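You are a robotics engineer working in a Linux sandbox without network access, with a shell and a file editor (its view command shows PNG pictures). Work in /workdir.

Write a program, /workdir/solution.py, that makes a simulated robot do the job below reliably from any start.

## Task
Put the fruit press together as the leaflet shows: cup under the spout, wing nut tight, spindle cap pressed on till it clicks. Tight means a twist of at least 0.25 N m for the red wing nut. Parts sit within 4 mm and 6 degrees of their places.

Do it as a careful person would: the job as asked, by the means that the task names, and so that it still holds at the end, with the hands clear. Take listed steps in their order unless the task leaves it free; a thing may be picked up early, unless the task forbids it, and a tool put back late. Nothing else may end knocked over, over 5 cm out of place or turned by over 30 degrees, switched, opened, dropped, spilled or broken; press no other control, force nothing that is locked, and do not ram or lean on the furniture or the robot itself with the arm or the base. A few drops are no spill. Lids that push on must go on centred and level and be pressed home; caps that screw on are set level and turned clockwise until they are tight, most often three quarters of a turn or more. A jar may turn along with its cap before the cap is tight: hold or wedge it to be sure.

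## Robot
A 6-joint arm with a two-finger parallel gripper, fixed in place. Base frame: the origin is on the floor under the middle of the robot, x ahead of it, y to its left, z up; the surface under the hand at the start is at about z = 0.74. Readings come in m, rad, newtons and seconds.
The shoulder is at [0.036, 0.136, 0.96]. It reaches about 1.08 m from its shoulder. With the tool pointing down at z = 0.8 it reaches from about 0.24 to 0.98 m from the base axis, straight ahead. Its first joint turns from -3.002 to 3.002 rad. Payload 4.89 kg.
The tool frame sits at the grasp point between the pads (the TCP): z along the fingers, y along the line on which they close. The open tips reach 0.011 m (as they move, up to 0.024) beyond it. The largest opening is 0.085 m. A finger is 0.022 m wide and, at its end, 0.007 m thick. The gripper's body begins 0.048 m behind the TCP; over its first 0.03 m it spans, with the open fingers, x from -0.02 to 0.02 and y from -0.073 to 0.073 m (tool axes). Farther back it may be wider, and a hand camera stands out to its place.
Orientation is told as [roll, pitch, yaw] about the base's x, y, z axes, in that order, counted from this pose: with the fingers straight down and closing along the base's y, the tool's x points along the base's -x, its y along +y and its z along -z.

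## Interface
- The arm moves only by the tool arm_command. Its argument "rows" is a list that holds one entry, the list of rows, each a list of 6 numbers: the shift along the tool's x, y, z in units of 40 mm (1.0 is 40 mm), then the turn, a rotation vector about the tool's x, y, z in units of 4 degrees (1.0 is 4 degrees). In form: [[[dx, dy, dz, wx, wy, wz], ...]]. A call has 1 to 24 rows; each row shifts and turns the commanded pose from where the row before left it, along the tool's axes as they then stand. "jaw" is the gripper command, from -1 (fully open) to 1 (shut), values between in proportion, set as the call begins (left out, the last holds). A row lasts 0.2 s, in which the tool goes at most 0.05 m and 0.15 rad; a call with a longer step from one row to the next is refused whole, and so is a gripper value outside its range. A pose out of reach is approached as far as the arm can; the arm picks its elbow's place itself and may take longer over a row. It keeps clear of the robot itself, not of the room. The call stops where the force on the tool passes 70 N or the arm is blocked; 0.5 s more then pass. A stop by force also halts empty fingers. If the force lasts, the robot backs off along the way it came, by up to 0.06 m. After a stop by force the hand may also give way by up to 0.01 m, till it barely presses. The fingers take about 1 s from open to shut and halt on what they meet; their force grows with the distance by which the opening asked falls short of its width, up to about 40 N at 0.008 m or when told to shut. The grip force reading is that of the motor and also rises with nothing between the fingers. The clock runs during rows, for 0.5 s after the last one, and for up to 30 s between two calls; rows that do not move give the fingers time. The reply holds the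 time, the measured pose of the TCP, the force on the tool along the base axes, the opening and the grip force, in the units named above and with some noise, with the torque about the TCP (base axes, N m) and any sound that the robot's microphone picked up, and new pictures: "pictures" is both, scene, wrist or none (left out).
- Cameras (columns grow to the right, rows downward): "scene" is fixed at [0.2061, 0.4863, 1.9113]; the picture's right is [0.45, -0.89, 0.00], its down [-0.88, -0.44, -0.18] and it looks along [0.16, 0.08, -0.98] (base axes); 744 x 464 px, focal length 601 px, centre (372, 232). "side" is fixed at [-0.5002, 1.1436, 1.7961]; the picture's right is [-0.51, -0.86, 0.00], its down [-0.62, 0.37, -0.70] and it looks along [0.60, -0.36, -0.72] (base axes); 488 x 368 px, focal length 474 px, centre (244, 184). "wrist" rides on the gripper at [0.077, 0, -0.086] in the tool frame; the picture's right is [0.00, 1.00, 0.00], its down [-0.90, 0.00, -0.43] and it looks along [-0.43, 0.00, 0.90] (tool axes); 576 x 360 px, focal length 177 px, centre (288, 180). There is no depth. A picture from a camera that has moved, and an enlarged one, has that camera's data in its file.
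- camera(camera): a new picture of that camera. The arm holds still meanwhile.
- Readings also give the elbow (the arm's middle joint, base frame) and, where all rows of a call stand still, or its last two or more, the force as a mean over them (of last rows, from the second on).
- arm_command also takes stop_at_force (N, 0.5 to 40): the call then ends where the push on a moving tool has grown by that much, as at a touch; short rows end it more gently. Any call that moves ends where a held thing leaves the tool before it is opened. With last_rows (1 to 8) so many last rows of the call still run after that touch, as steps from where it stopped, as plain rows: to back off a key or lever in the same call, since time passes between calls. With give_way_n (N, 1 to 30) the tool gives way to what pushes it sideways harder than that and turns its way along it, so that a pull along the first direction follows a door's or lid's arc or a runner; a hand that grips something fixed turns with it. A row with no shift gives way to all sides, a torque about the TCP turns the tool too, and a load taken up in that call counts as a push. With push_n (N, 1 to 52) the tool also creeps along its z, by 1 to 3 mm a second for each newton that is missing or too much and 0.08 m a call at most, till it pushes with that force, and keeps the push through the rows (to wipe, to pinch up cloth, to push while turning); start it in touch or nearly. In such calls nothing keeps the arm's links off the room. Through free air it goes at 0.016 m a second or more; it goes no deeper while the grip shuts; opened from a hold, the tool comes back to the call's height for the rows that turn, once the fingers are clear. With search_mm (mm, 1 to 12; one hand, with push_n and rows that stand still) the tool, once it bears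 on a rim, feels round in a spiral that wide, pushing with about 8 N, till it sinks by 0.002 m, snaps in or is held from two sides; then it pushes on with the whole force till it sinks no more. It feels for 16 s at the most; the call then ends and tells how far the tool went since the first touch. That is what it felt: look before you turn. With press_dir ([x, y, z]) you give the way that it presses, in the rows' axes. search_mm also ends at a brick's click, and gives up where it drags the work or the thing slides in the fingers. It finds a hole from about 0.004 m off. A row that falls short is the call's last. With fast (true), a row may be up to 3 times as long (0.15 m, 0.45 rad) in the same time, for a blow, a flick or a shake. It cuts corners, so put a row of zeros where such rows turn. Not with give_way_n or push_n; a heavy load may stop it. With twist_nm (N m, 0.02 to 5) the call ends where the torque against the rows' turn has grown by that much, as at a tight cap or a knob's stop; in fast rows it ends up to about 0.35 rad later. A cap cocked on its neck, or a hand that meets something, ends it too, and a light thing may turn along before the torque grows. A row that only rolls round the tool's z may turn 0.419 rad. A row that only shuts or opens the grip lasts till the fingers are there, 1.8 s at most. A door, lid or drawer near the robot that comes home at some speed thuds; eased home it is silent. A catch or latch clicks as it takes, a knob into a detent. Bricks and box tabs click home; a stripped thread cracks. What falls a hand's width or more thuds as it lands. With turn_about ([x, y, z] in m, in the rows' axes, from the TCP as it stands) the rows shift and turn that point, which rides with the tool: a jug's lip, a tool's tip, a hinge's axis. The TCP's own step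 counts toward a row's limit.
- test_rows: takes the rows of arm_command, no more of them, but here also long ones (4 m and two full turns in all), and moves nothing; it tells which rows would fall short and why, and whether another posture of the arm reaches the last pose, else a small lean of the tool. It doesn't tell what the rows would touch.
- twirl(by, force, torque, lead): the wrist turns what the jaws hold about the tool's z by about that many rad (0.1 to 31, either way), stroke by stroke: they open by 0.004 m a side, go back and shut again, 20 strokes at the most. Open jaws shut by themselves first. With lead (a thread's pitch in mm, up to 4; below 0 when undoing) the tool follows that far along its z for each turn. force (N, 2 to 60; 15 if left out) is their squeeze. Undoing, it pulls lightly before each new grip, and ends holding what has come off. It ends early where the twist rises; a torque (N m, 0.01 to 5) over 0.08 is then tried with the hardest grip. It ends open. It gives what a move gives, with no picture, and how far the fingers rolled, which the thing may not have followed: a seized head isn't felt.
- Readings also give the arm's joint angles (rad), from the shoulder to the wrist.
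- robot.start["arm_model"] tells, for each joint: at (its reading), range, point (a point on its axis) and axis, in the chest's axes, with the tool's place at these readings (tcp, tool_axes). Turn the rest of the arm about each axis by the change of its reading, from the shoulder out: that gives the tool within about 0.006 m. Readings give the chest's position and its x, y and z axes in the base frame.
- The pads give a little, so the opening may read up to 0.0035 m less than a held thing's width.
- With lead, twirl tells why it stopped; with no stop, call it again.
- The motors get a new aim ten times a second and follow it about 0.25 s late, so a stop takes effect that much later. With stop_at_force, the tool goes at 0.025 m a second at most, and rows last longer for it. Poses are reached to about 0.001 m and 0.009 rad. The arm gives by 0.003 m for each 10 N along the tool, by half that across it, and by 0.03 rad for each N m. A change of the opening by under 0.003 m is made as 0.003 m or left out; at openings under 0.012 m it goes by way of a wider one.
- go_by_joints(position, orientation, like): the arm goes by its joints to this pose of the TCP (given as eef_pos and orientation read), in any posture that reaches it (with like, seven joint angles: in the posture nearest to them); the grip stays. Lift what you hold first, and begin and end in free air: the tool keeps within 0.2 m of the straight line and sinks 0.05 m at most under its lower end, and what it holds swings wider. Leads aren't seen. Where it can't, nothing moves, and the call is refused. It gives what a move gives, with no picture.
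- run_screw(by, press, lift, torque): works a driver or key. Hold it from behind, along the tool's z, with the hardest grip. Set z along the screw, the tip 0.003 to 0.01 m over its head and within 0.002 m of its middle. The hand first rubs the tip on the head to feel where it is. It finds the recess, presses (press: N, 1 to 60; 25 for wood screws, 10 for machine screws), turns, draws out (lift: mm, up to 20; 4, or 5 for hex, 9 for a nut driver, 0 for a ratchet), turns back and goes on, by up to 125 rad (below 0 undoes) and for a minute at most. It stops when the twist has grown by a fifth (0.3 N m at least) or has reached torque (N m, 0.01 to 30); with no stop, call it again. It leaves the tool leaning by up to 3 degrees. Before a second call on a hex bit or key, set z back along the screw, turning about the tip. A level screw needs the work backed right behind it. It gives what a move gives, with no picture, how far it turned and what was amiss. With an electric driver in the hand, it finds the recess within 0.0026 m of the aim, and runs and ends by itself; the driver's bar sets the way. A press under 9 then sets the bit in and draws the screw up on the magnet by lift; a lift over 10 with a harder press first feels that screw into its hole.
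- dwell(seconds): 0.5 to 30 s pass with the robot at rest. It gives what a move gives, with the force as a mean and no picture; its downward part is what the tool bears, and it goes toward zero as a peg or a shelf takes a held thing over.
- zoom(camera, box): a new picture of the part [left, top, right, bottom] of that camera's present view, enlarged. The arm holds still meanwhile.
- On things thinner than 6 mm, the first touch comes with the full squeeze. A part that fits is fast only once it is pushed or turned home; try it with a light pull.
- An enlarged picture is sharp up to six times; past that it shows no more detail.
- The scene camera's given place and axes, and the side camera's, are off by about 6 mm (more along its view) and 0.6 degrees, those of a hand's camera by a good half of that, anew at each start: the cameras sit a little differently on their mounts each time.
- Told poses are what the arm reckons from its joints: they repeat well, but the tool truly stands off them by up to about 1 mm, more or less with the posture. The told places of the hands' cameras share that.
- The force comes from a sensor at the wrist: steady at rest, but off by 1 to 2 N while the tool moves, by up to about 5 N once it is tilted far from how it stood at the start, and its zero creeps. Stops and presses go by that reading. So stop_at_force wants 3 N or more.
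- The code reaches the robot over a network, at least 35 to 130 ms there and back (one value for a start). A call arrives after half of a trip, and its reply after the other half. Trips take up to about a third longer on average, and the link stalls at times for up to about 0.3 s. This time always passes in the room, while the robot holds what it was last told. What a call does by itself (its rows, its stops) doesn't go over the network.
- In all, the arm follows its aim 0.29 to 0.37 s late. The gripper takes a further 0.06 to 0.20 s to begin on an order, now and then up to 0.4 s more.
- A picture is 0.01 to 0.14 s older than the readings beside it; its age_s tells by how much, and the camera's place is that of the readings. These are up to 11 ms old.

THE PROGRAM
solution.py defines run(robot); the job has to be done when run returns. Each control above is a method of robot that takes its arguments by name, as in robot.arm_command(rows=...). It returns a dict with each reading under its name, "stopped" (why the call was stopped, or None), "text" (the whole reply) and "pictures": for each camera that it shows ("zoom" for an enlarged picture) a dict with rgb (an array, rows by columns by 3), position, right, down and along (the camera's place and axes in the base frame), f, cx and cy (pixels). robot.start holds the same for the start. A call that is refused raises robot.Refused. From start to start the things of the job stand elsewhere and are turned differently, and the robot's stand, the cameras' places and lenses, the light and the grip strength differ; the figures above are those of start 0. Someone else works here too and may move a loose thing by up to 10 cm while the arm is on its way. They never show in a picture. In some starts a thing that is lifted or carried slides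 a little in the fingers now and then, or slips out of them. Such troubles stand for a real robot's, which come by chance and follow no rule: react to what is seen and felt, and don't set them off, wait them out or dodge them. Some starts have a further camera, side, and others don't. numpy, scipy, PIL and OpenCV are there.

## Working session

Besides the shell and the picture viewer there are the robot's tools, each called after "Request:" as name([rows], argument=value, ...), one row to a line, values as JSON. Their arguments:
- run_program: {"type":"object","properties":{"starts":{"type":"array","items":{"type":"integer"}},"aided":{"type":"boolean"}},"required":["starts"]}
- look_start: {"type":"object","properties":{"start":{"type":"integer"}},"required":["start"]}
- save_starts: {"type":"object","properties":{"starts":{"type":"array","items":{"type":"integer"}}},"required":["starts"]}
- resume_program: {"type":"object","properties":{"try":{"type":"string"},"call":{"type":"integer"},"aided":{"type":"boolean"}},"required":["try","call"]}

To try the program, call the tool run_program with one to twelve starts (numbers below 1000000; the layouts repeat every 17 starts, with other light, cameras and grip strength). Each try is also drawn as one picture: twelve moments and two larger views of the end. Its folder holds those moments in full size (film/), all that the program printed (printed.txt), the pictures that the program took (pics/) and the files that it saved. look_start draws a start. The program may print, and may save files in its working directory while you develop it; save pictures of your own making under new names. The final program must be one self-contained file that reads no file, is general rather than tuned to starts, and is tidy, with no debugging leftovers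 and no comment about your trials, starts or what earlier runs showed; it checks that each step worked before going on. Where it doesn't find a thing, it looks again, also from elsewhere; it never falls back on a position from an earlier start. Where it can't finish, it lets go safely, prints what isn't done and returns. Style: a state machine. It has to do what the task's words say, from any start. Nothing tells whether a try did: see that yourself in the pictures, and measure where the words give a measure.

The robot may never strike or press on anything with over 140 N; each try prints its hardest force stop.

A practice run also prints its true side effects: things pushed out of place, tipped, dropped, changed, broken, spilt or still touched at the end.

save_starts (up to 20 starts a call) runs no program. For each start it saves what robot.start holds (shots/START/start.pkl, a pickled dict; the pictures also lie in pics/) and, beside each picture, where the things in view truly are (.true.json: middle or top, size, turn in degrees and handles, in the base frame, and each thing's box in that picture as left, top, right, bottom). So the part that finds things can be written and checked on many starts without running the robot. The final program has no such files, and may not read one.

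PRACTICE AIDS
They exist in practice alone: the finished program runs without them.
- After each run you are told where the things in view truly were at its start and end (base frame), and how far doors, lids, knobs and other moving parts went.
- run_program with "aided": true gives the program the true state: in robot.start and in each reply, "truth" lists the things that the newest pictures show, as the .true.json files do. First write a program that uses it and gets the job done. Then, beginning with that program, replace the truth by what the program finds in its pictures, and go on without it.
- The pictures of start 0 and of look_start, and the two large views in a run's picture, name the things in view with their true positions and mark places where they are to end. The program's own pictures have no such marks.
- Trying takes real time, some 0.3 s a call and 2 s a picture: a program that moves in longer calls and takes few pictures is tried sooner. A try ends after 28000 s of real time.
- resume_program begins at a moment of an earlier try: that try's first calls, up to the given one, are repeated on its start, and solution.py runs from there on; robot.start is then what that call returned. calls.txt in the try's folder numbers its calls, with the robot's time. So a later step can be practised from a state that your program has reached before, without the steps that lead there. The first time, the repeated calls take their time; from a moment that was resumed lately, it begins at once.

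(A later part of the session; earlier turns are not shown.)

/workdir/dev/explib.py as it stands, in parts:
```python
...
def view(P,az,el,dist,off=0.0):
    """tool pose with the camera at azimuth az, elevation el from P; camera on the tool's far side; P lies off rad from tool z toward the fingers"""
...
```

View /workdir/pics/m1.png

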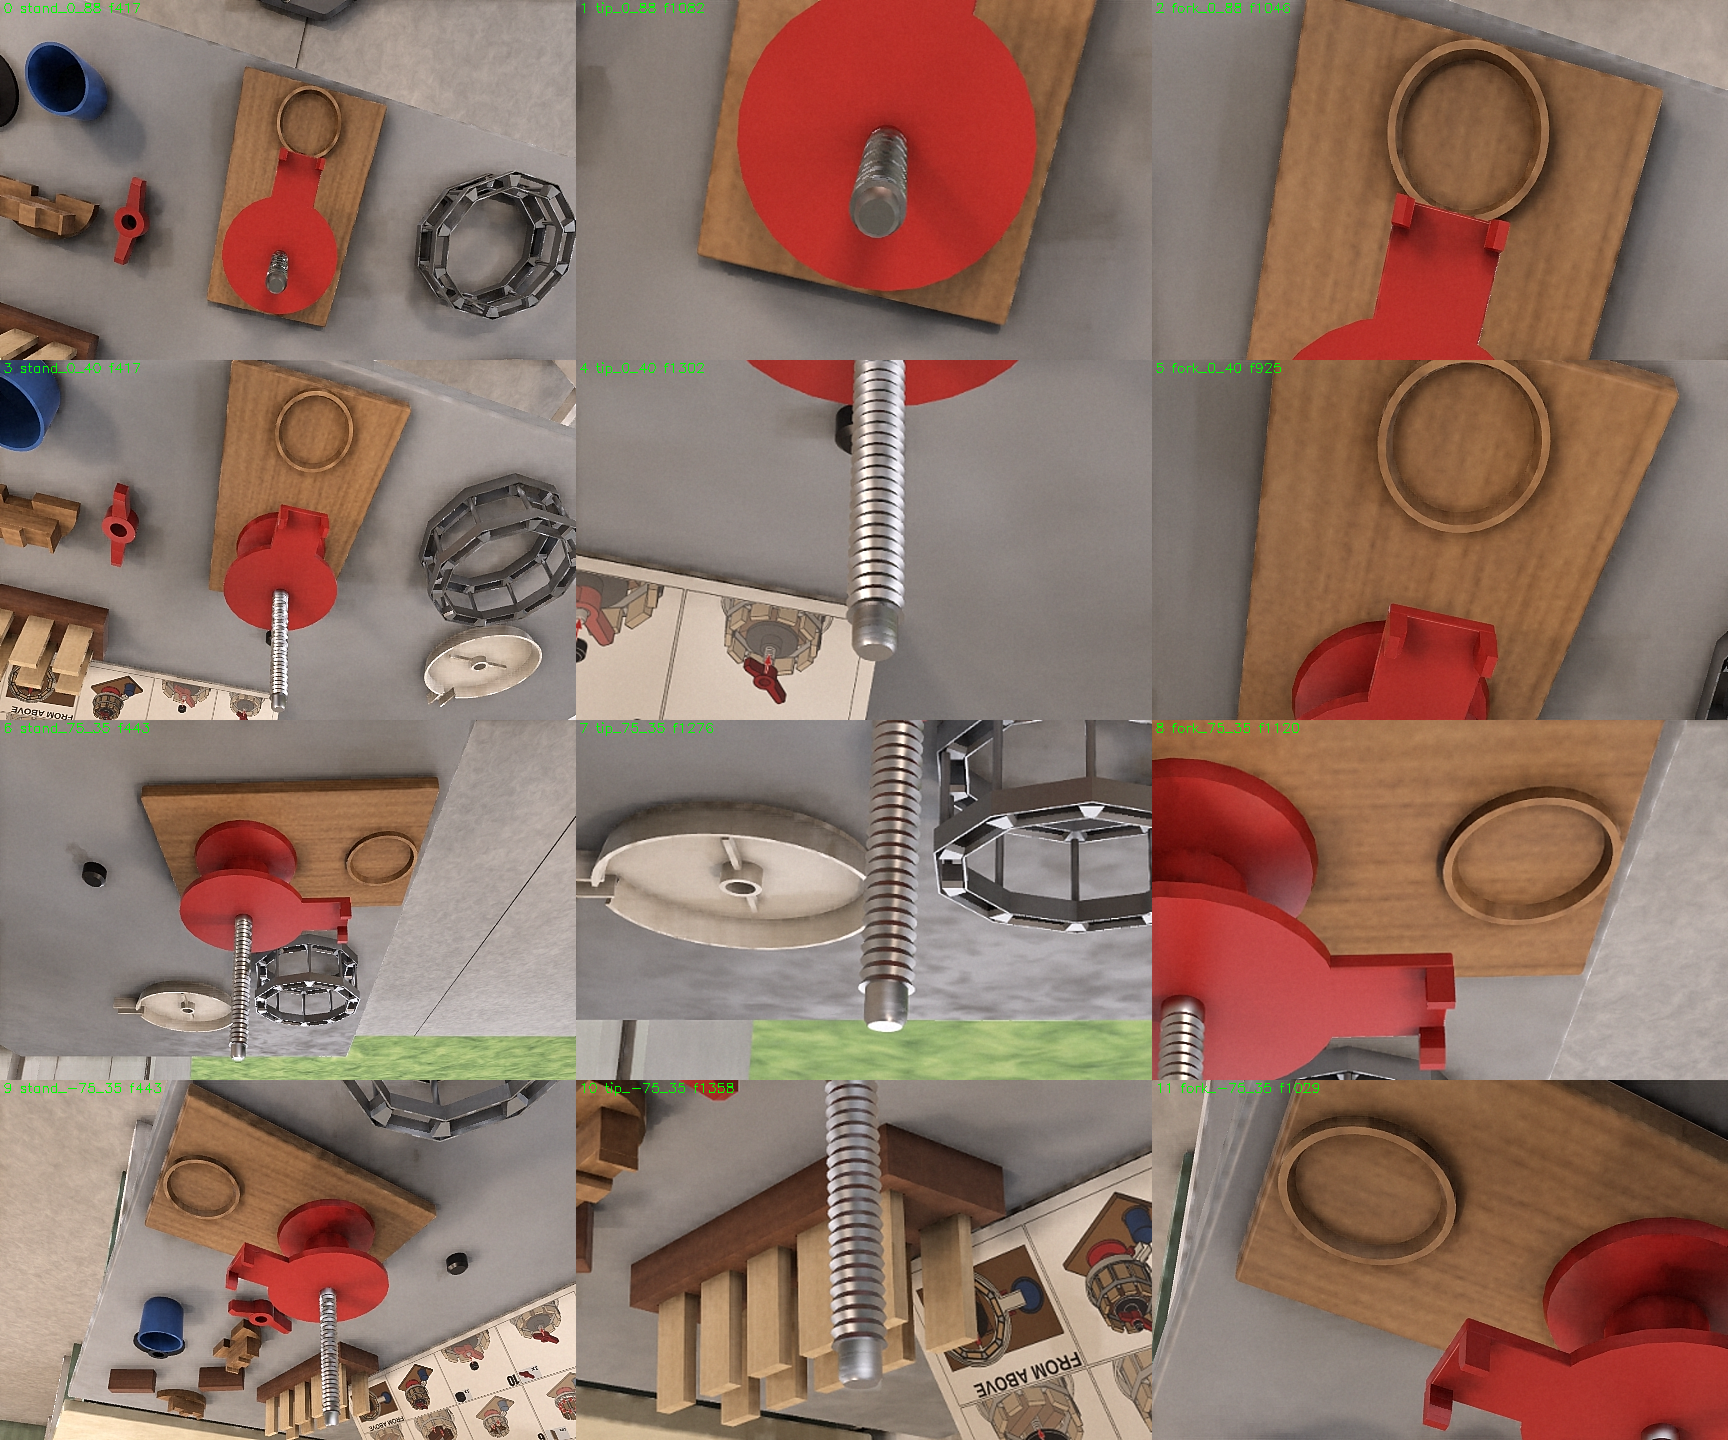

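View /workdir/pics/m2.png

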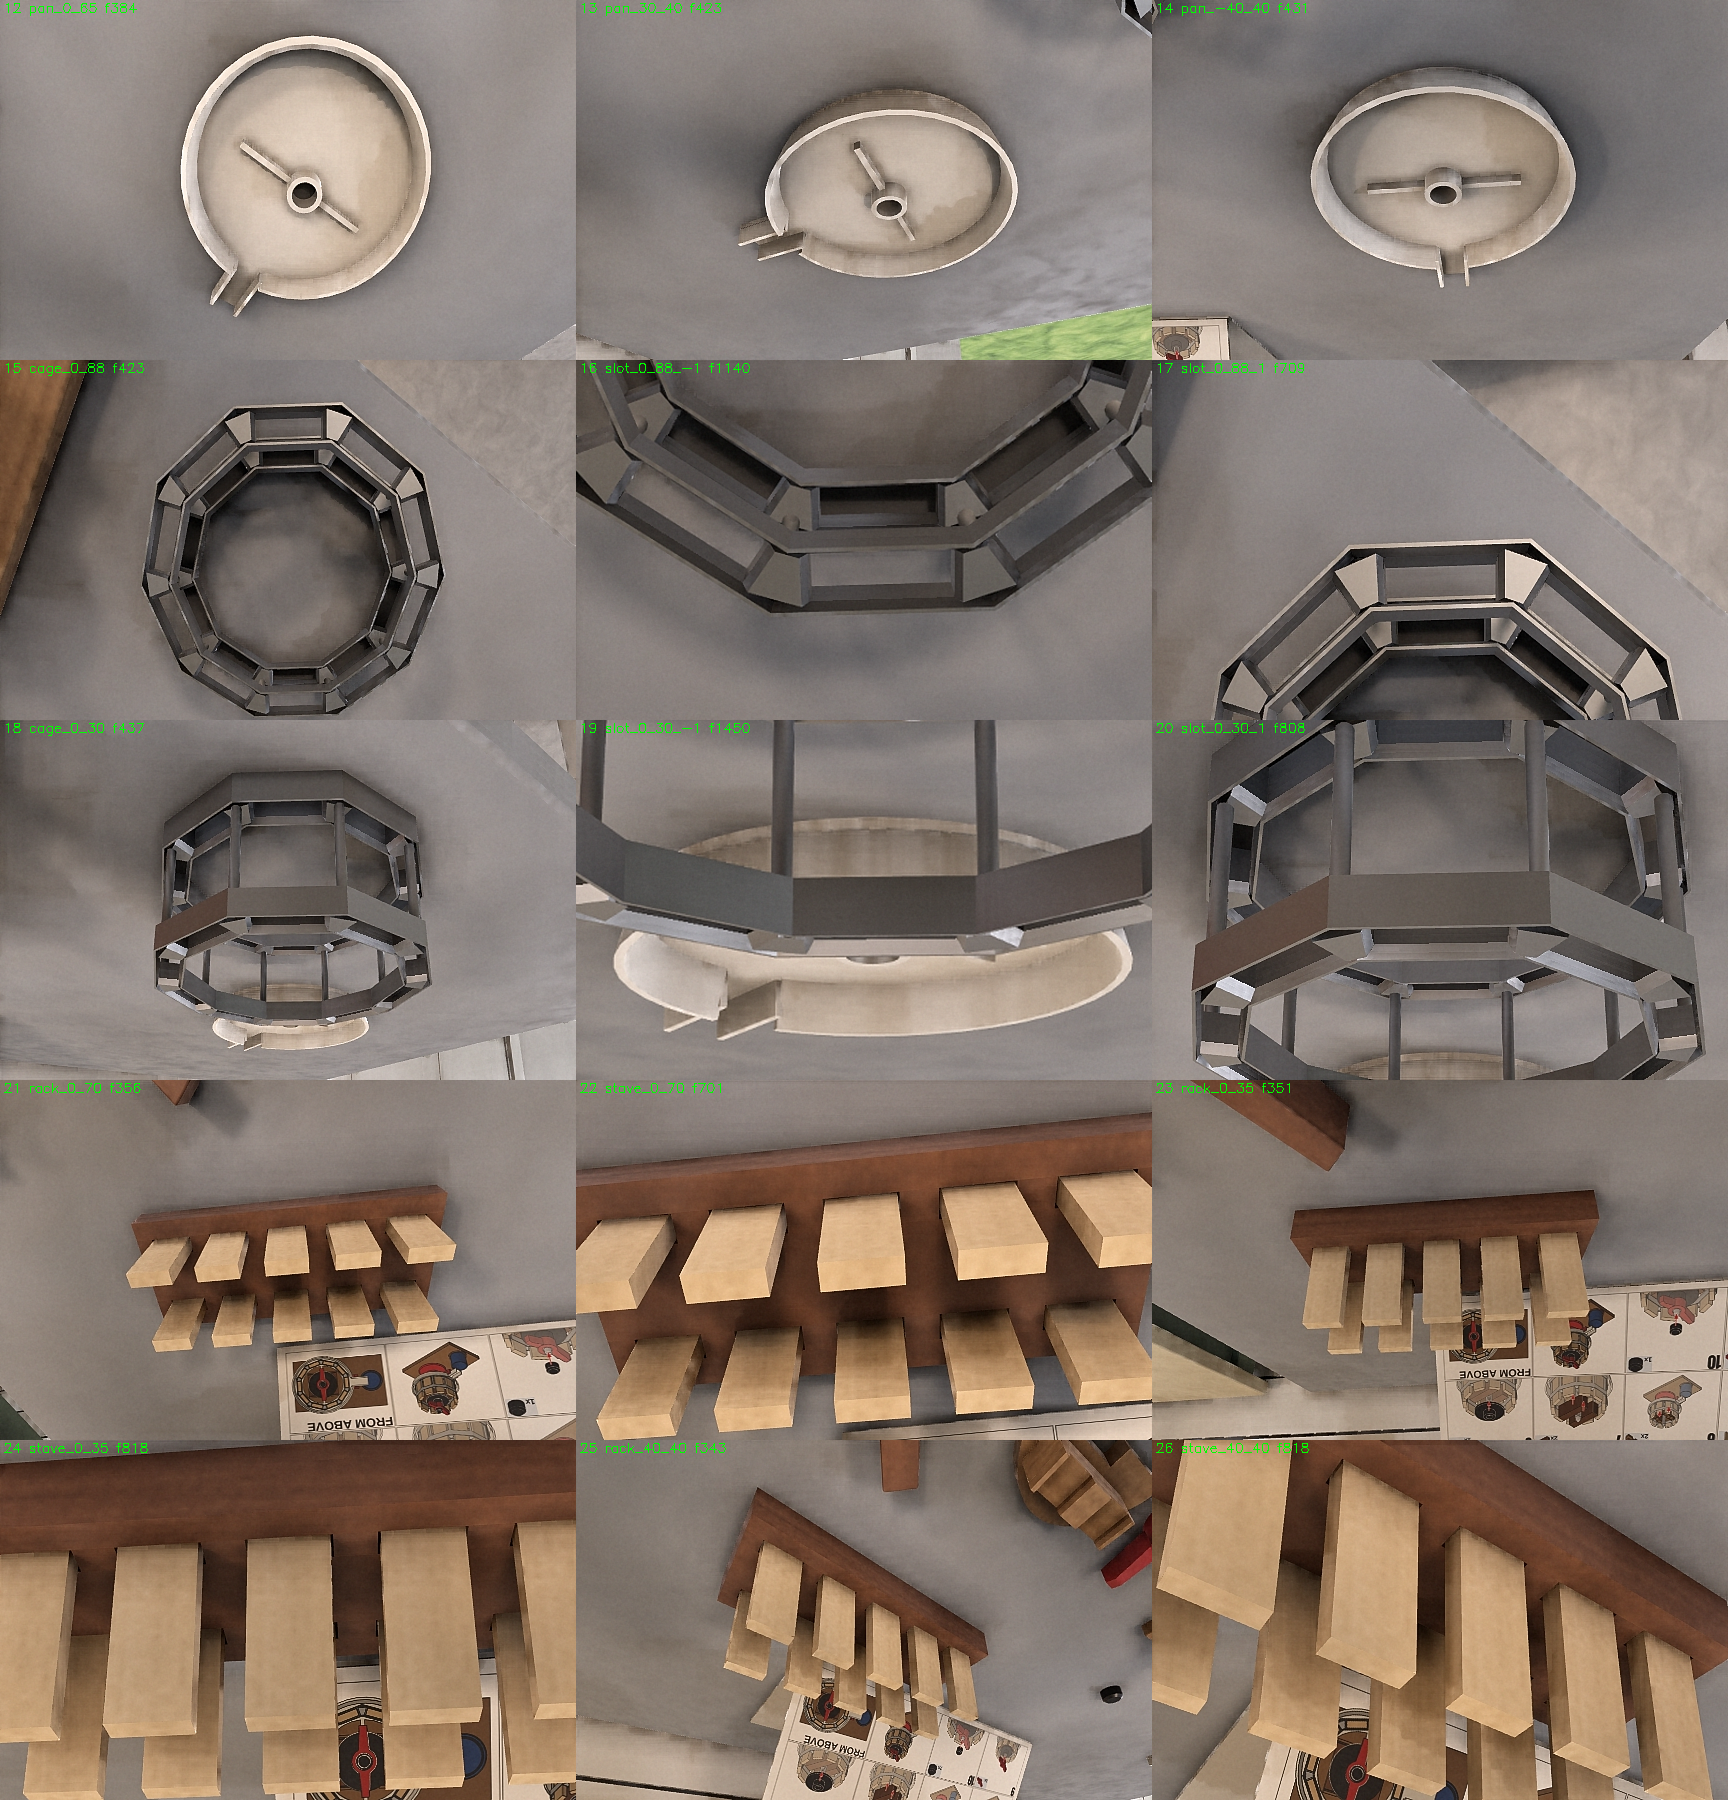

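View /workdir/pics/m3.png

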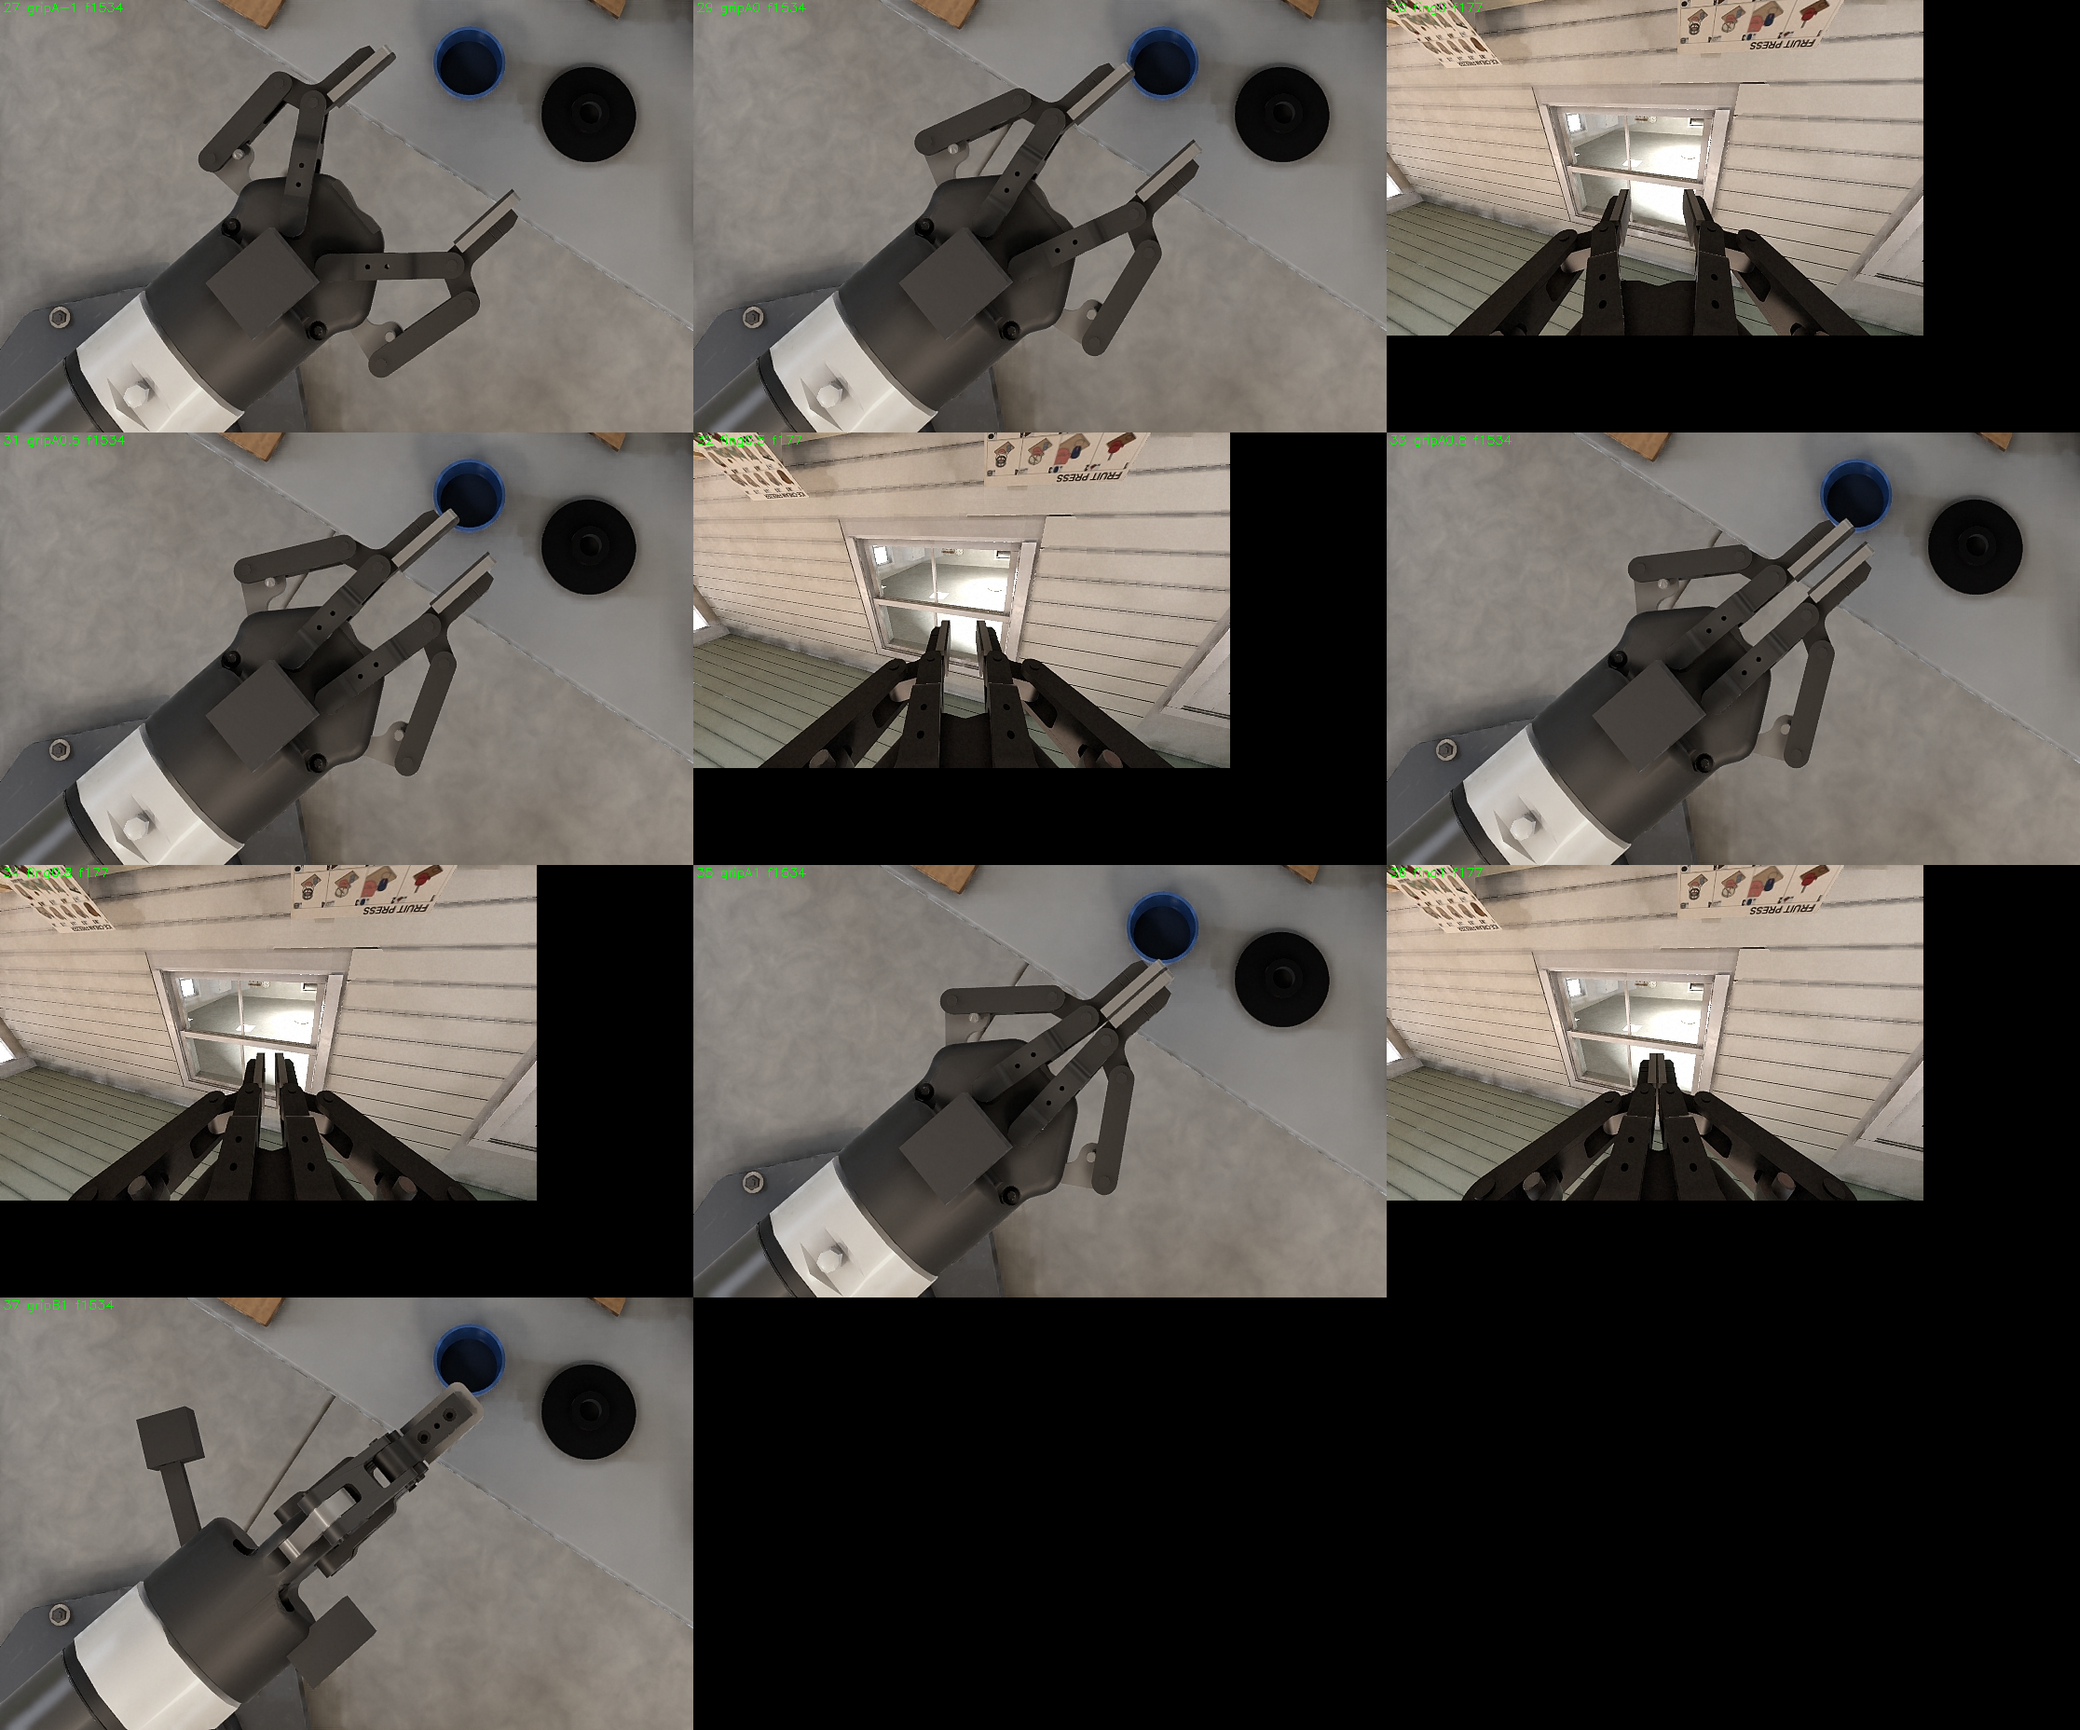

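```bash
cd /workdir; cat > dev/tri.py <<'E'
import pickle,numpy as np
np.set_printoptions(precision=1,suppress=True)
A=pickle.load(open('runs/003_start7/shots.pkl','rb')); B=pickle.load(open('runs/004_start4/shots.pkl','rb'))
def ray(S,i,u,v):
    c=S[i]['pic']; d=c['along']+c['right']*(u-c['cx'])/c['f']+c['down']*(v-c['cy'])/c['f']; return c['position'],d/np.linalg.norm(d)
def tri(S,*obs):
    M=np.zeros((3,3)); b=np.zeros(3)
    for o in obs:
        p,d=ray(S,*o); Q=np.eye(3)-np.outer(d,d); M+=Q; b+=Q@p
    x=np.linalg.solve(M,b); return (x-[0,0,.74])*1e3
def at(S,i,u,v,z):
    p,d=ray(S,i,u,v); return (p+d*(z/1e3+.74-p[2])/d[2]-[0,0,.74])*1e3
if __name__=='__main__':
    for S in (A,B):
        m=np.array([s['R'].T@(s['pic']['position']-s['p']) for s in S if s['cam']=='wrist'])*1e3
        print(m.mean(0),m.std(0), np.mean([s['R'].T@s['pic']['along'] for s in S if s['cam']=='wrist'],0)*1e3)
    tip=tri(B,(0,277,284),(6,237,337),(9,331,342)); print('tip',tip)
    print('base',tri(B,(3,280,236),(6,243,200),(9,329,214)))
    print('ring',tri(B,(0,309,122),(6,382,138),(9,203,107)))
    print('post',tri(B,(2,251,211),(8,281,339)),tri(B,(2,345,236),(8,289,293)))
    print('corner',tri(B,(0,385,104),(6,439,68)),[at(B,0,*c,12) for c in ((245,68),(385,104),(325,325),(208,299))])
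    for z in (70,80): print('plat',np.linalg.norm(at(B,1,162,140,z)-at(B,1,460,140,z)))
    print('ringd',np.linalg.norm(at(B,2,236,130,17)-at(B,2,397,130,17)),np.linalg.norm(at(B,2,244,130,17)-at(B,2,389,130,17)))
    print('pan boss',tri(B,(12,304,194),(13,313,206),(14,290,194)),'rib',tri(B,(12,241,146),(13,280,148),(14,217,189)),tri(B,(12,357,231),(13,338,240),(14,368,183)))
    print('spout',tri(B,(12,211,302),(13,163,244),(14,290,287)),tri(B,(12,236,316),(13,182,259),(14,316,286)))
    print('rack',tri(B,(21,132,144),(23,138,158),(25,175,88)),tri(B,(21,447,113),(23,447,138),(25,409,217)))
    print('plate',tri(A,(4,284,183),(5,284,214),(7,277,238)),[np.linalg.norm(at(A,4,a,175,z)-at(A,4,b,175,z)) for a,b,z in((146,423,5),(226,342,20),(250,318,20))])
    print('nut',tri(A,(16,304,174),(17,303,201),(18,326,216),(19,272,213)),[np.linalg.norm(at(A,16,a,174,z)-at(A,16,b,174,z)) for a,b,z in((254,355,20),(279,329,20))])
    print('wing',tri(A,(16,181,72),(17,158,161)),tri(A,(16,198,82),(17,171,178)),tri(A,(16,433,246),(17,427,253)),tri(A,(16,417,270),(17,404,270)))
    print('cap',tri(A,(20,327,131),(21,326,194),(22,385,246),(23,247,220)),np.linalg.norm(at(A,20,250,125,12)-at(A,20,405,125,12)))
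    for n,o in dict(c1=((8,437,164),(10,167,98)),c2=((8,175,272),(9,40,215)),knob1=((8,240,132),(10,375,218),(11,215,233)),knob2=((8,286,113),(10,339,247)),end=((8,368,76),(10,297,142),(11,200,176))).items(): print(n,tri(A,*o))
E
python3 dev/tri.py
```

```text
[ 76.7  -0.4 -85.9] [0.3 0.4 0.3] [-429.6   -0.1  903. ]
[ 76.4   0.4 -85.9] [0.4 0.4 0.3] [-431.     0.4  902.3]
tip [391.4 561.1 212.5]
base [392.4 560.6  88.7]
ring [308.4 470.5  23.5]
post [346.  489.2 117.4] [318.4 508.3  76.8]
corner [ 180.5  473.1 -169.2] [array([340.2, 401.9,  12. ]), array([236.1, 495.8,  12. ]), array([394.2, 667.5,  12. ]), array([497.7, 571.7,  12. ])]
plat 113.20663347642103
plat 110.50866795029089
ringd 63.59879412153342 57.278417064019145
pan boss [243.6 892.4  20.8] rib [276.7 858.7  12.8] [210.2 927.9  16.7]
spout [335.2 962.3  23.7] [319.9 979.9  23.6]
rack [791.2 363.4  35.1] [647.2 540.6  31.8]
plate [533.5 290.6  23. ] [np.float64(75.76396073907651), np.float64(29.77331712141276), np.float64(17.45332367225673)]
nut [341.8 451.2  20.7] [np.float64(31.556522574351174), np.float64(15.621959015227093)]
wing [358.1 408.9  32.5] [355.9 413.3  36.1] [317.6 491.7  23.1] [326.5 494.9  24.3]
cap [287.5 513.1  15.7] 21.83875005194635
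c1 [580.  467.4 -51.9]
c2 [637.5 384.9  22.4]
knob1 [568.9 403.3  43.1]
knob2 [566.8 410.4  51.9]
end [559.9 413.7  16.2]
```

```bash
mkdir -p /workdir/src; cd /workdir; cat > src/10_geometry.py <<'E'
# ---------------------------------------------------------------- geometry

X, Y, Z = np.eye(3)


def unit(v):
    return np.asarray(v, float) / np.linalg.norm(v)


def wrap(angle, period=2 * np.pi):
    return (angle + period / 2) % period - period / 2


def heading(angle):
    return np.array([np.cos(angle), np.sin(angle), 0.0])


def pose(shift=(0, 0, 0), turn=(0, 0, 0)):
    """A 4x4 pose from a shift and a rotation vector."""
    T = np.eye(4)
    T[:3, :3] = cv2.Rodrigues(np.asarray(turn, float))[0]
    T[:3, 3] = shift
    return T


def flat(x, y, z, yaw=0.0):
    return pose((x, y, z), (0, 0, yaw))


def frame(origin, y_axis, z_axis):
    T = np.eye(4)
    T[:3, :3] = np.c_[np.cross(y_axis, z_axis), y_axis, z_axis]
    T[:3, 3] = origin
    return T


def inverse(T):
    return np.block([[T[:3, :3].T, -T[:3, :3].T @ T[:3, 3:]], [T[3:]]])


def carry(T, points):
    return np.asarray(points, float) @ T[:3, :3].T + T[:3, 3]


def shifted(T, by):
    return pose(by) @ T


def turned(T, turn, about):
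    """T turned by a rotation vector of the outer frame about a point of that frame."""
    return pose(about, turn) @ pose(-np.asarray(about, float)) @ T


def turn_of(T):
    return Rotation.from_matrix(T[:3, :3]).as_rotvec()


def yaw_of(T):
    return np.arctan2(T[1, 0] - T[0, 1], T[0, 0] + T[1, 1])


def tilt_of(T):
    return np.arccos(np.clip(T[2, 2], -1, 1))


def gap(A, B):
    """Distance and angle between two poses."""
    return np.linalg.norm(A[:3, 3] - B[:3, 3]), np.linalg.norm(turn_of(inverse(A) @ B))


def between(A, B, share):
    T = A @ pose(turn=share * turn_of(inverse(A) @ B))
    T[:3, 3] = A[:3, 3] + share * (B[:3, 3] - A[:3, 3])
    return T


def box(xs, ys, zs):
    return np.array(list(itertools.product(xs, ys, zs)), float)


def prism(outline, zs):
    return np.array([(x, y, z) for x, y in outline for z in zs], float)


def lathe(profile, sides=24, angles=None):
    """Corners of a convex solid of revolution, from (radius, height) pairs."""
    angles = np.arange(sides) * 2 * np.pi / sides if angles is None else angles
    widen = 1 + (angles[1] - angles[0]) ** 2 / 12
    return np.array([(r * widen * np.cos(a), r * widen * np.sin(a), z) for r, z in profile for a in angles])


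def tube(profile, sides=16, skip=0.0):
    """A hollow solid of revolution as convex wedges, open over +-skip about its x axis."""
    cuts = np.linspace(skip, 2 * np.pi - skip, sides + 1)
    return [lathe(profile, angles=cuts[i:i + 2]) for i in range(sides)]


def around(solids, count):
    return [carry(flat(0, 0, 0, 2 * np.pi * i / count), s) for i in range(count) for s in solids]


class Shape:
    """A rigid thing as a union of convex solids, each with the name of its colour."""

    def __init__(self, **solids):
        self.solids = [np.asarray(s, float) for group in solids.values() for s in group]
        self.colours = np.array([name for name, group in solids.items() for _ in group])
        self.planes, ends, normals, first = [], [], [], 0
        for corners in self.solids:
            hull = ConvexHull(corners)
            _, unique = np.unique(np.round(hull.equations, 4), axis=0, return_index=True)
            self.planes.append(hull.equations[unique])
            face = hull.equations[:, :3]
            for i, neighbours in enumerate(hull.neighbors):
                for k, j in enumerate(neighbours):
                    if j > i and face[i] @ face[j] < 0.9999:
                        ends.append(first + np.delete(hull.simplices[i], k))
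                        normals.append((face[i], face[j]))
            first += len(corners)
        self.corners = np.vstack(self.solids)
        self.edge_ends, self.edge_normals = np.array(ends), np.array(normals)
        self.centres = np.array([(s.min(0) + s.max(0)) / 2 for s in self.solids])
        self.radii = np.array([np.linalg.norm(s - c, axis=1).max() for s, c in zip(self.solids, self.centres)])
        self.middle = (self.corners.min(0) + self.corners.max(0)) / 2
        self.radius = np.linalg.norm(self.corners - self.middle, axis=1).max()

    def cast(self, eye, rays):
        """Distance to the first hit of each unit ray, the normal there and the solid hit (-1: none)."""
        depth, normal, solid = np.full(len(rays), np.inf), np.zeros((len(rays), 3)), np.full(len(rays), -1)
        to = self.centres - eye
        near = (to @ rays.T) ** 2 > ((to ** 2).sum(1) - self.radii ** 2)[:, None]
        for i in np.flatnonzero(near.any(1)):
            k, planes = np.flatnonzero(near[i]), self.planes[i]
            slope = rays[k] @ planes[:, :3].T + 1e-12
            t = -(planes[:, :3] @ eye + planes[:, 3]) / slope
            enters = np.where(slope < 0, t, -np.inf)
            face, t_in = enters.argmax(1), enters.max(1)
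            hit = (t_in < np.where(slope > 0, t, np.inf).min(1)) & (t_in > 0) & (t_in < depth[k])
            depth[k[hit]], normal[k[hit]], solid[k[hit]] = t_in[hit], planes[face[hit], :3], i
        return depth, normal, solid

    def distance(self, points, within):
        """A lower bound of each point's distance from the shape, up to `within`; below 0 inside."""
        least = np.full(len(points), float(within))
        near = cdist(self.centres, points) < self.radii[:, None] + within
        for i in np.flatnonzero(near.any(1)):
            planes = self.planes[i]
            least[near[i]] = np.minimum(least[near[i]], (points[near[i]] @ planes[:, :3].T + planes[:, 3]).max(1))
        return least
E
cat > src/00_head.py <<'E'
import itertools
from collections import namedtuple

import cv2
import numpy as np
from scipy.spatial import ConvexHull
from scipy.spatial.distance import cdist
from scipy.spatial.transform import Rotation
E
cat > dev/fitlib.py <<'E'
exec(open('/workdir/src/00_head.py').read()); exec(open('/workdir/src/10_geometry.py').read())
import pickle
np.set_printoptions(precision=2,suppress=True,linewidth=160)
class View:
    def __init__(s,pic):
        s.T=np.eye(4); s.T[:3,:3]=Rotation.from_matrix(np.c_[pic['right'],pic['down'],pic['along']]).as_matrix(); s.T[:3,3]=np.array(pic['position'])*1e3
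        s.f=pic['f']; s.c=np.array([pic['cx'],pic['cy']])-0.5; s.rgb=pic['rgb']
        im=cv2.GaussianBlur(np.log(s.rgb.astype(np.float32)+20),(0,0),0.9)
        s.gx=cv2.Sobel(im,-1,1,0,scale=1/8); s.gy=cv2.Sobel(im,-1,0,1,scale=1/8)
    def proj(s,P): return P[:,:2]/P[:,2:]*s.f+s.c
def outline(view,shape,T,step=5,others=()):
    # T: camera_from_thing
    eye=inverse(T)[:3,3]
    A,B=shape.corners[shape.edge_ends[:,0]],shape.corners[shape.edge_ends[:,1]]
    facing=np.einsum('ekc,ec->ek',shape.edge_normals,eye-A)>0
    sharp=(shape.edge_normals[:,0]*shape.edge_normals[:,1]).sum(1)<0.93
    e=np.flatnonzero((facing[:,0]!=facing[:,1])|(sharp&facing.any(1)))
    L=np.linalg.norm(view.proj(carry(T,A[e]))-view.proj(carry(T,B[e])),axis=1).clip(0,2000)
    cum=np.r_[0,np.cumsum(L)]; s=np.arange(step/2,cum[-1],step); k=np.searchsorted(cum,s)-1; t=(s-cum[k])/L[k]; e=e[k]
    P=A[e]+t[:,None]*(B[e]-A[e]); D=B[e]-A[e]
    uv=view.proj(carry(T,P)); h,w=view.rgb.shape[:2]
    ok=(uv[:,0]>3)&(uv[:,0]<w-4)&(uv[:,1]>3)&(uv[:,1]<h-4)
    P,D,e,t=P[ok],D[ok],e[ok],t[ok]
    side=np.cross(P-eye,D); side/=np.linalg.norm(side,axis=1)[:,None]+1e-12
    rays=np.vstack([P+.04*side,P-.04*side])-eye; dist=np.linalg.norm(rays,axis=1); rays/=dist[:,None]
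    dep,nor,sol=shape.cast(eye,rays); dep=(np.minimum(dep,1e5)-dist).reshape(2,-1); nor=nor.reshape(2,-1,3)
    ok=(np.abs(dep.min(0))<.6)&((dep.max(0)>2)|((nor[0]*nor[1]).sum(1)<.87))
    return e[ok],t[ok]
def pts(corners,shape,e,t):
    A,B=corners[shape.edge_ends[e,0]],corners[shape.edge_ends[e,1]]; return A+t[:,None]*(B-A),B-A
def match(view,uv,n,reach):
    s=np.arange(-reach*2,reach*2+.01,.5)
    tx=np.c_[-n[:,1],n[:,0]]
    g=0
    for o in(-1.5,0,1.5):
        q=(uv[:,None]+s[None,:,None]*n[:,None]+o*tx[:,None]).astype(np.float32)
        g=g+cv2.remap(view.gx,q,None,cv2.INTER_LINEAR)*n[:,0,None,None]+cv2.remap(view.gy,q,None,cv2.INTER_LINEAR)*n[:,1,None,None]
    g=np.linalg.norm(g/3,axis=2)
    peak=np.zeros_like(g,bool); peak[:,1:-1]=(g[:,1:-1]>=g[:,:-2])&(g[:,1:-1]>g[:,2:])
    sc=peak*g/(g+.08)*np.exp(-.5*(s/reach)**2)
    k=sc.argmax(1).clip(1,len(s)-2); i=np.arange(len(k))
    a,b,c=g[i,k-1],g[i,k],g[i,k+1]
    d=s[k]+.25*((a-c)/np.minimum(a-2*b+c,-1e-9)).clip(-1,1)
    return d,np.where(sc[i,k]>0,b**2/(b**2+.04**2),0)
def overlay(view,shape,T,scale=1):
    im=cv2.resize(view.rgb[:,:,::-1],None,fx=scale,fy=scale,interpolation=cv2.INTER_CUBIC)
    im=(255*(im/255.)**.7).astype(np.uint8)
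    e,t=outline(view,shape,T,3); P,_=pts(shape.corners,shape,e,t)
    for u,v in (view.proj(carry(T,P))+.5)*scale: im[int(v),int(u)]=(0,255,0)
    return im
def grid(ims,cols,out):
    h=max(i.shape[0] for i in ims); w=max(i.shape[1] for i in ims); o=[]
    for i in ims:
        c=np.zeros((h,w,3),np.uint8); c[:i.shape[0],:i.shape[1]]=i; o.append(c)
    while len(o)%cols: o.append(np.zeros((h,w,3),np.uint8))
    cv2.imwrite(out,np.vstack([np.hstack(o[k:k+cols]) for k in range(0,len(o),cols)]))
def corners_of(d): return np.vstack([s for g in d.values() for s in g])
def bundle(items,delta,reaches,fit_cam=True,fit_dims=True,sd=3.):
    """items: dict(build, dims, pose=[x,y,yaw], views); delta: 6-vector of the camera"""
    for reach in reaches:
        keys=[]; x0=[]; sig=[]
        x0+=list(delta); sig+=[4 if fit_cam else 1e-4]*3+[.007 if fit_cam else 1e-7]*3
        pri=[0]*6 if fit_cam else list(delta)
        for it in items:
            it['i']=len(x0); x0+=list(it['pose'])+list(it['dims'].values()); sig+=[50,50,1 if it.get('yaw',1) else 1e-6]+[sd if fit_dims and k not in it.get('fix',()) else 1e-4 for k in it['dims']]
            pri+=list(it['pose'])+list(it['dims'].values())
        x0=np.array(x0,float); sig=np.array(sig); pri=np.array(pri,float)
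        H=np.diag(1/sig**2); g=(pri-x0)/sig**2; rs=[]
        for it in items:
            i=it['i']; nd=len(it['dims']); shape=Shape(**it['build'](**it['dims']))
            idx=list(range(6))+list(range(i,i+3+nd))
            cs=[corners_of(it['build'](**{**it['dims'],k:v+.01})) for k,v in it['dims'].items()]
            it['res']=[]
            for v in it['views']:
                TT=lambda x: inverse(v.T@pose(x[:3],x[3:6]))@flat(x[i],x[i+1],740,x[i+2])
                T=TT(x0); e,t=outline(v,shape,T); 
                if len(e)<5: continue
                P,D=pts(shape.corners,shape,e,t)
                uv=v.proj(carry(T,P)); tg=v.proj(carry(T,P+1e-3*D))-uv; tg/=np.linalg.norm(tg,axis=1)[:,None]; n=np.c_[-tg[:,1],tg[:,0]]
                mm=v.f/carry(T,P)[:,2].mean()
                rr=max(reach*mm,1.0); d,w=match(v,uv,n,min(rr,40)); w=w/(1+(d/(rr*.7))**2)**2
                it['res'].append((np.sqrt((w*d*d).sum()/w.sum())/mm,w.mean()))
                J=[]
                for j in idx[:9]:
                    x=x0.copy(); x[j]+=1e-5; J.append(((v.proj(carry(TT(x),P))-uv)*n).sum(1)/1e-5)
                for c in cs: J.append(((v.proj(carry(T,pts(c,shape,e,t)[0]))-uv)*n).sum(1)/.01)
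                J=np.array(J).T; w=w/rr**2
                H[np.ix_(idx,idx)]+=J.T@(J*w[:,None]); g[idx]+=J.T@(w*d)
        x=x0+np.linalg.solve(H,g); delta=x[:6]
        for it in items:
            i=it['i']; it['pose']=x[i:i+3]; it['dims']=dict(zip(it['dims'],x[i+3:]))
    return delta
def show(items,delta,out,cols=3,scale=1,sel=None):
    ims=[]
    for it in items:
        shape=Shape(**it['build'](**it['dims']))
        for k,v in enumerate(it['views']):
            if sel is None or k in sel: ims.append(overlay(v,shape,inverse(v.T@pose(delta[:3],delta[3:]))@flat(*it['pose'][:2],740,it['pose'][2]),scale))
    grid(ims,cols,out)
def report(items):
    for it in items: print(it['build'].__name__,np.array(it['pose'])*[1,1,57.3],' '.join(f'{k}={v:.2f}' for k,v in it['dims'].items()),'| res',np.array(it['res']).mean(0))
E
cat > dev/models.py <<'E'
def cup(r=27.5,ri=25,h=52,fl=3): return dict(blue=tube([(ri,fl),(r,fl),(r,h),(ri,h)],32)+[lathe([(r,0),(r,fl)],32)])
def plate(r=38,t=5,rh=15,ri=8.7,h=22): return dict(black=tube([(ri,0),(r,0),(r,t),(ri,t)],32)+tube([(ri,t),(rh,t),(rh,h),(ri,h)],32))
def cap(r=11,h1=12,rt=8,h=15): return dict(black=[lathe([(r,0),(r,h1),(rt,h)],32)])
def nut(r=16,ri=7.8,h=21,L=46,w0=6.5,w1=4.5,zb0=3,zb1=8,zt0=20,L1=41,zt1=27,ze=22):
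    wy=lambda x: w0+(w1-w0)*(x-14)/(L-14)
    wing=np.array([(x,s*wy(x),z) for x,z in((14,zb0),(L,zb1),(L,ze),(L1,zt1),(14,zt0)) for s in(-1,1)])
    return dict(red=tube([(ri,0),(r,0),(r,h),(ri,h)],32)+around([wing],2))
def block(a=38,b=10,h=38): return dict(walnut=[box((-a,a),(-b,b),(0,h))])
def board(R=53.5,x0=2.5,t=12,nx=13,ny=13,c0=16,c1=38,cy=35,zs=34,ky=7.5,ey=31,h=42):
    # x points from the spindle to the round side
    a0=np.arccos(x0/R); a1=np.arcsin(ny/R)
    arc=lambda a,b,n:[(R*np.cos(q),R*np.sin(q)) for q in np.linspace(a,b,n)]
    wing=prism([(x0,ny)]+arc(a1,a0,9),(0,t))
    return dict(oak=[wing,wing*[1,-1,1],prism([(nx,ny),(nx,-ny)]+arc(-a1,a1,4),(0,t)),box((c0,c1),(-cy,cy),(t,zs)),
       box((c0,c1),(-ky,ky),(zs,h)),box((c0,c1),(ey,cy),(zs,h)),box((c0,c1),(-ey,-cy),(zs,h))])
def cage(ro=69,ri=53,si=55.7,so=66.3,sw=14.8,z1=12,z2=54,h=66,ch=3,cw=1.3,rr=2,rp=64):
    k=np.tan(np.pi/10)
    def hoop(a,b):
        band=lambda prof: np.array([(r,s*r*k,z) for r,z in prof for s in(-1,1)])
        div=[]
        for r,w,z in((si,sw,a),(so,sw,a),(si,sw,b-ch),(so,sw,b-ch),(si-cw,sw+cw,b),(so+cw,sw+cw,b)):
            div+=[(r,w,z),carry(flat(0,0,0,np.pi/5),(r,-w,z))]
        return [band([(ri,a),(si,a),(si,b-ch),(si-cw,b),(ri,b)]),band([(ro,a),(so,a),(so,b-ch),(so+cw,b),(ro,b)]),np.array(div)]
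    return dict(grey=around(hoop(0,z1)+hoop(z2,h)+[lathe([(rr,z1),(rr,z2)],8)+rp*heading(np.pi/10)],10))
def pan(rb=77,rt=81,rbi=74,rti=78,fl=3,h=22,bo=11.5,bi=8.5,bh=20,rl=48,rw=1.5,rh=10,sl=118,so=14,si=11.5,sh=22):
    return dict(white=tube([(rbi,0),(rb,0),(rt,h),(rti,h)],36,0.165)+tube([(bi,0),(rb-.5,0),(rb-.5,fl),(bi,fl)],12)+tube([(bi,fl),(bo,fl),(bo,bh),(bi,bh)],24)
       +[box((-rw,rw),(s*10,s*rl),(fl,rh)) for s in(-1,1)]+[box((72,sl),(s*si,s*so),(0,sh)) for s in(-1,1)]+[box((70,sl),(-si,si),(0,fl))])
def stand(x0=-72,x1=164,w=72,t=14,cx=123,cr=32,cri=28.8,cz=20,pr=54,pz0=80,pz=86,fr=44,fz=22,nr=22,al=97,aw=21,px=87,pi_=15.5,ph=102,sr=7,sz=200,tr=5.8,h=211):
    return dict(oak=[box((x0,x1),(-w,w),(0,t))]+[s+[cx,0,0] for s in tube([(cri,t),(cr,t),(cr,cz),(cri,cz)],32)],
      red=[lathe([(pr,pz0),(pr,pz)],40),lathe([(fr,t),(fr,fz)],32),lathe([(nr,fz),(nr,pz0)],24),box((40,al),(-aw,aw),(pz0,pz))]+[box((px,al),(s*pi_,s*aw),(pz,ph)) for s in(-1,1)],
      steel=[lathe([(sr,pz),(sr,sz)],24),lathe([(tr,sz),(tr,h-1.5),(tr-1.5,h)],24)])
def rack(a=116,b=40,h=26,px=45,py=24,w=14,t=4.5,z=96):
    return dict(walnut=[box((-a,a),(-b,b),(0,h))],pine=[box((i*px-w,i*px+w),(j*py-t,j*py+t),(h,z)) for i in range(-2,3) for j in(-1,1)])
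import inspect
def item(build,p,views,**k): return dict(build=build,dims={n:float(q.default) for n,q in inspect.signature(build).parameters.items()},pose=[p[0],p[1],np.radians(p[2])],views=views,**k)
E
cat > dev/f1.py <<'E'
exec(open('dev/fitlib.py').read()); exec(open('dev/models.py').read())
A=pickle.load(open('runs/003_start7/shots.pkl','rb'))
V=lambda S,*n:[View(s['pic']) for s in S if s['name'].startswith(n)]
items=[item(cup,(468,380,0),V(A,'cup'),yaw=0,fix=('h',)),item(plate,(536,293,0),V(A,'plate'),yaw=0),item(cap,(290,515,0),V(A,'cap'),yaw=0),item(cage,(137,731,-40+18),V(A,'cage'))]
d=bundle(items[:1],np.zeros(6),[5,5,4,3,2,1,1,.5],fit_dims=False); print(d*[1,1,1,57,57,57]); report(items[:1])
d=bundle(items[1:],d,[4,3,2,1,1,.5],fit_dims=False,fit_cam=False); report(items)
items+=[item(nut,(344,454,-63),V(A,'nut')),item(board,(600,418,170),V(A,'board')),item(block,(683,273,-100),V(A,'block'))]
show(items[3:],d,'pics/m1.png',sel=(0,1),cols=4)
pickle.dump(d,open('dev/dA.pkl','wb'))
E
time python3 dev/f1.py
```

```text
[-1.03  1.35 -8.58  0.29 -0.07 -0.71]
cup [468.52 379.36   0.  ] r=27.50 ri=25.00 h=52.00 fl=3.00 | res [0.22 0.31]
cup [468.52 379.36   0.  ] r=27.50 ri=25.00 h=52.00 fl=3.00 | res [0.22 0.31]
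plate [535.33 292.09  -0.  ] r=38.00 t=5.00 rh=15.00 ri=8.70 h=22.00 | res [0.22 0.19]
cap [288.43 512.54   0.  ] r=11.00 h1=12.00 rt=8.00 h=15.00 | res [0.22 0.22]
cage [137.07 730.8  -21.9 ] ro=69.00 ri=53.00 si=55.70 so=66.30 sw=14.80 z1=12.00 z2=54.00 h=66.00 ch=3.00 cw=1.30 rr=2.00 rp=64.00 | res [0.26 0.17]
real	0m7.053s
user	0m9.910s
sys	0m0.563s
```

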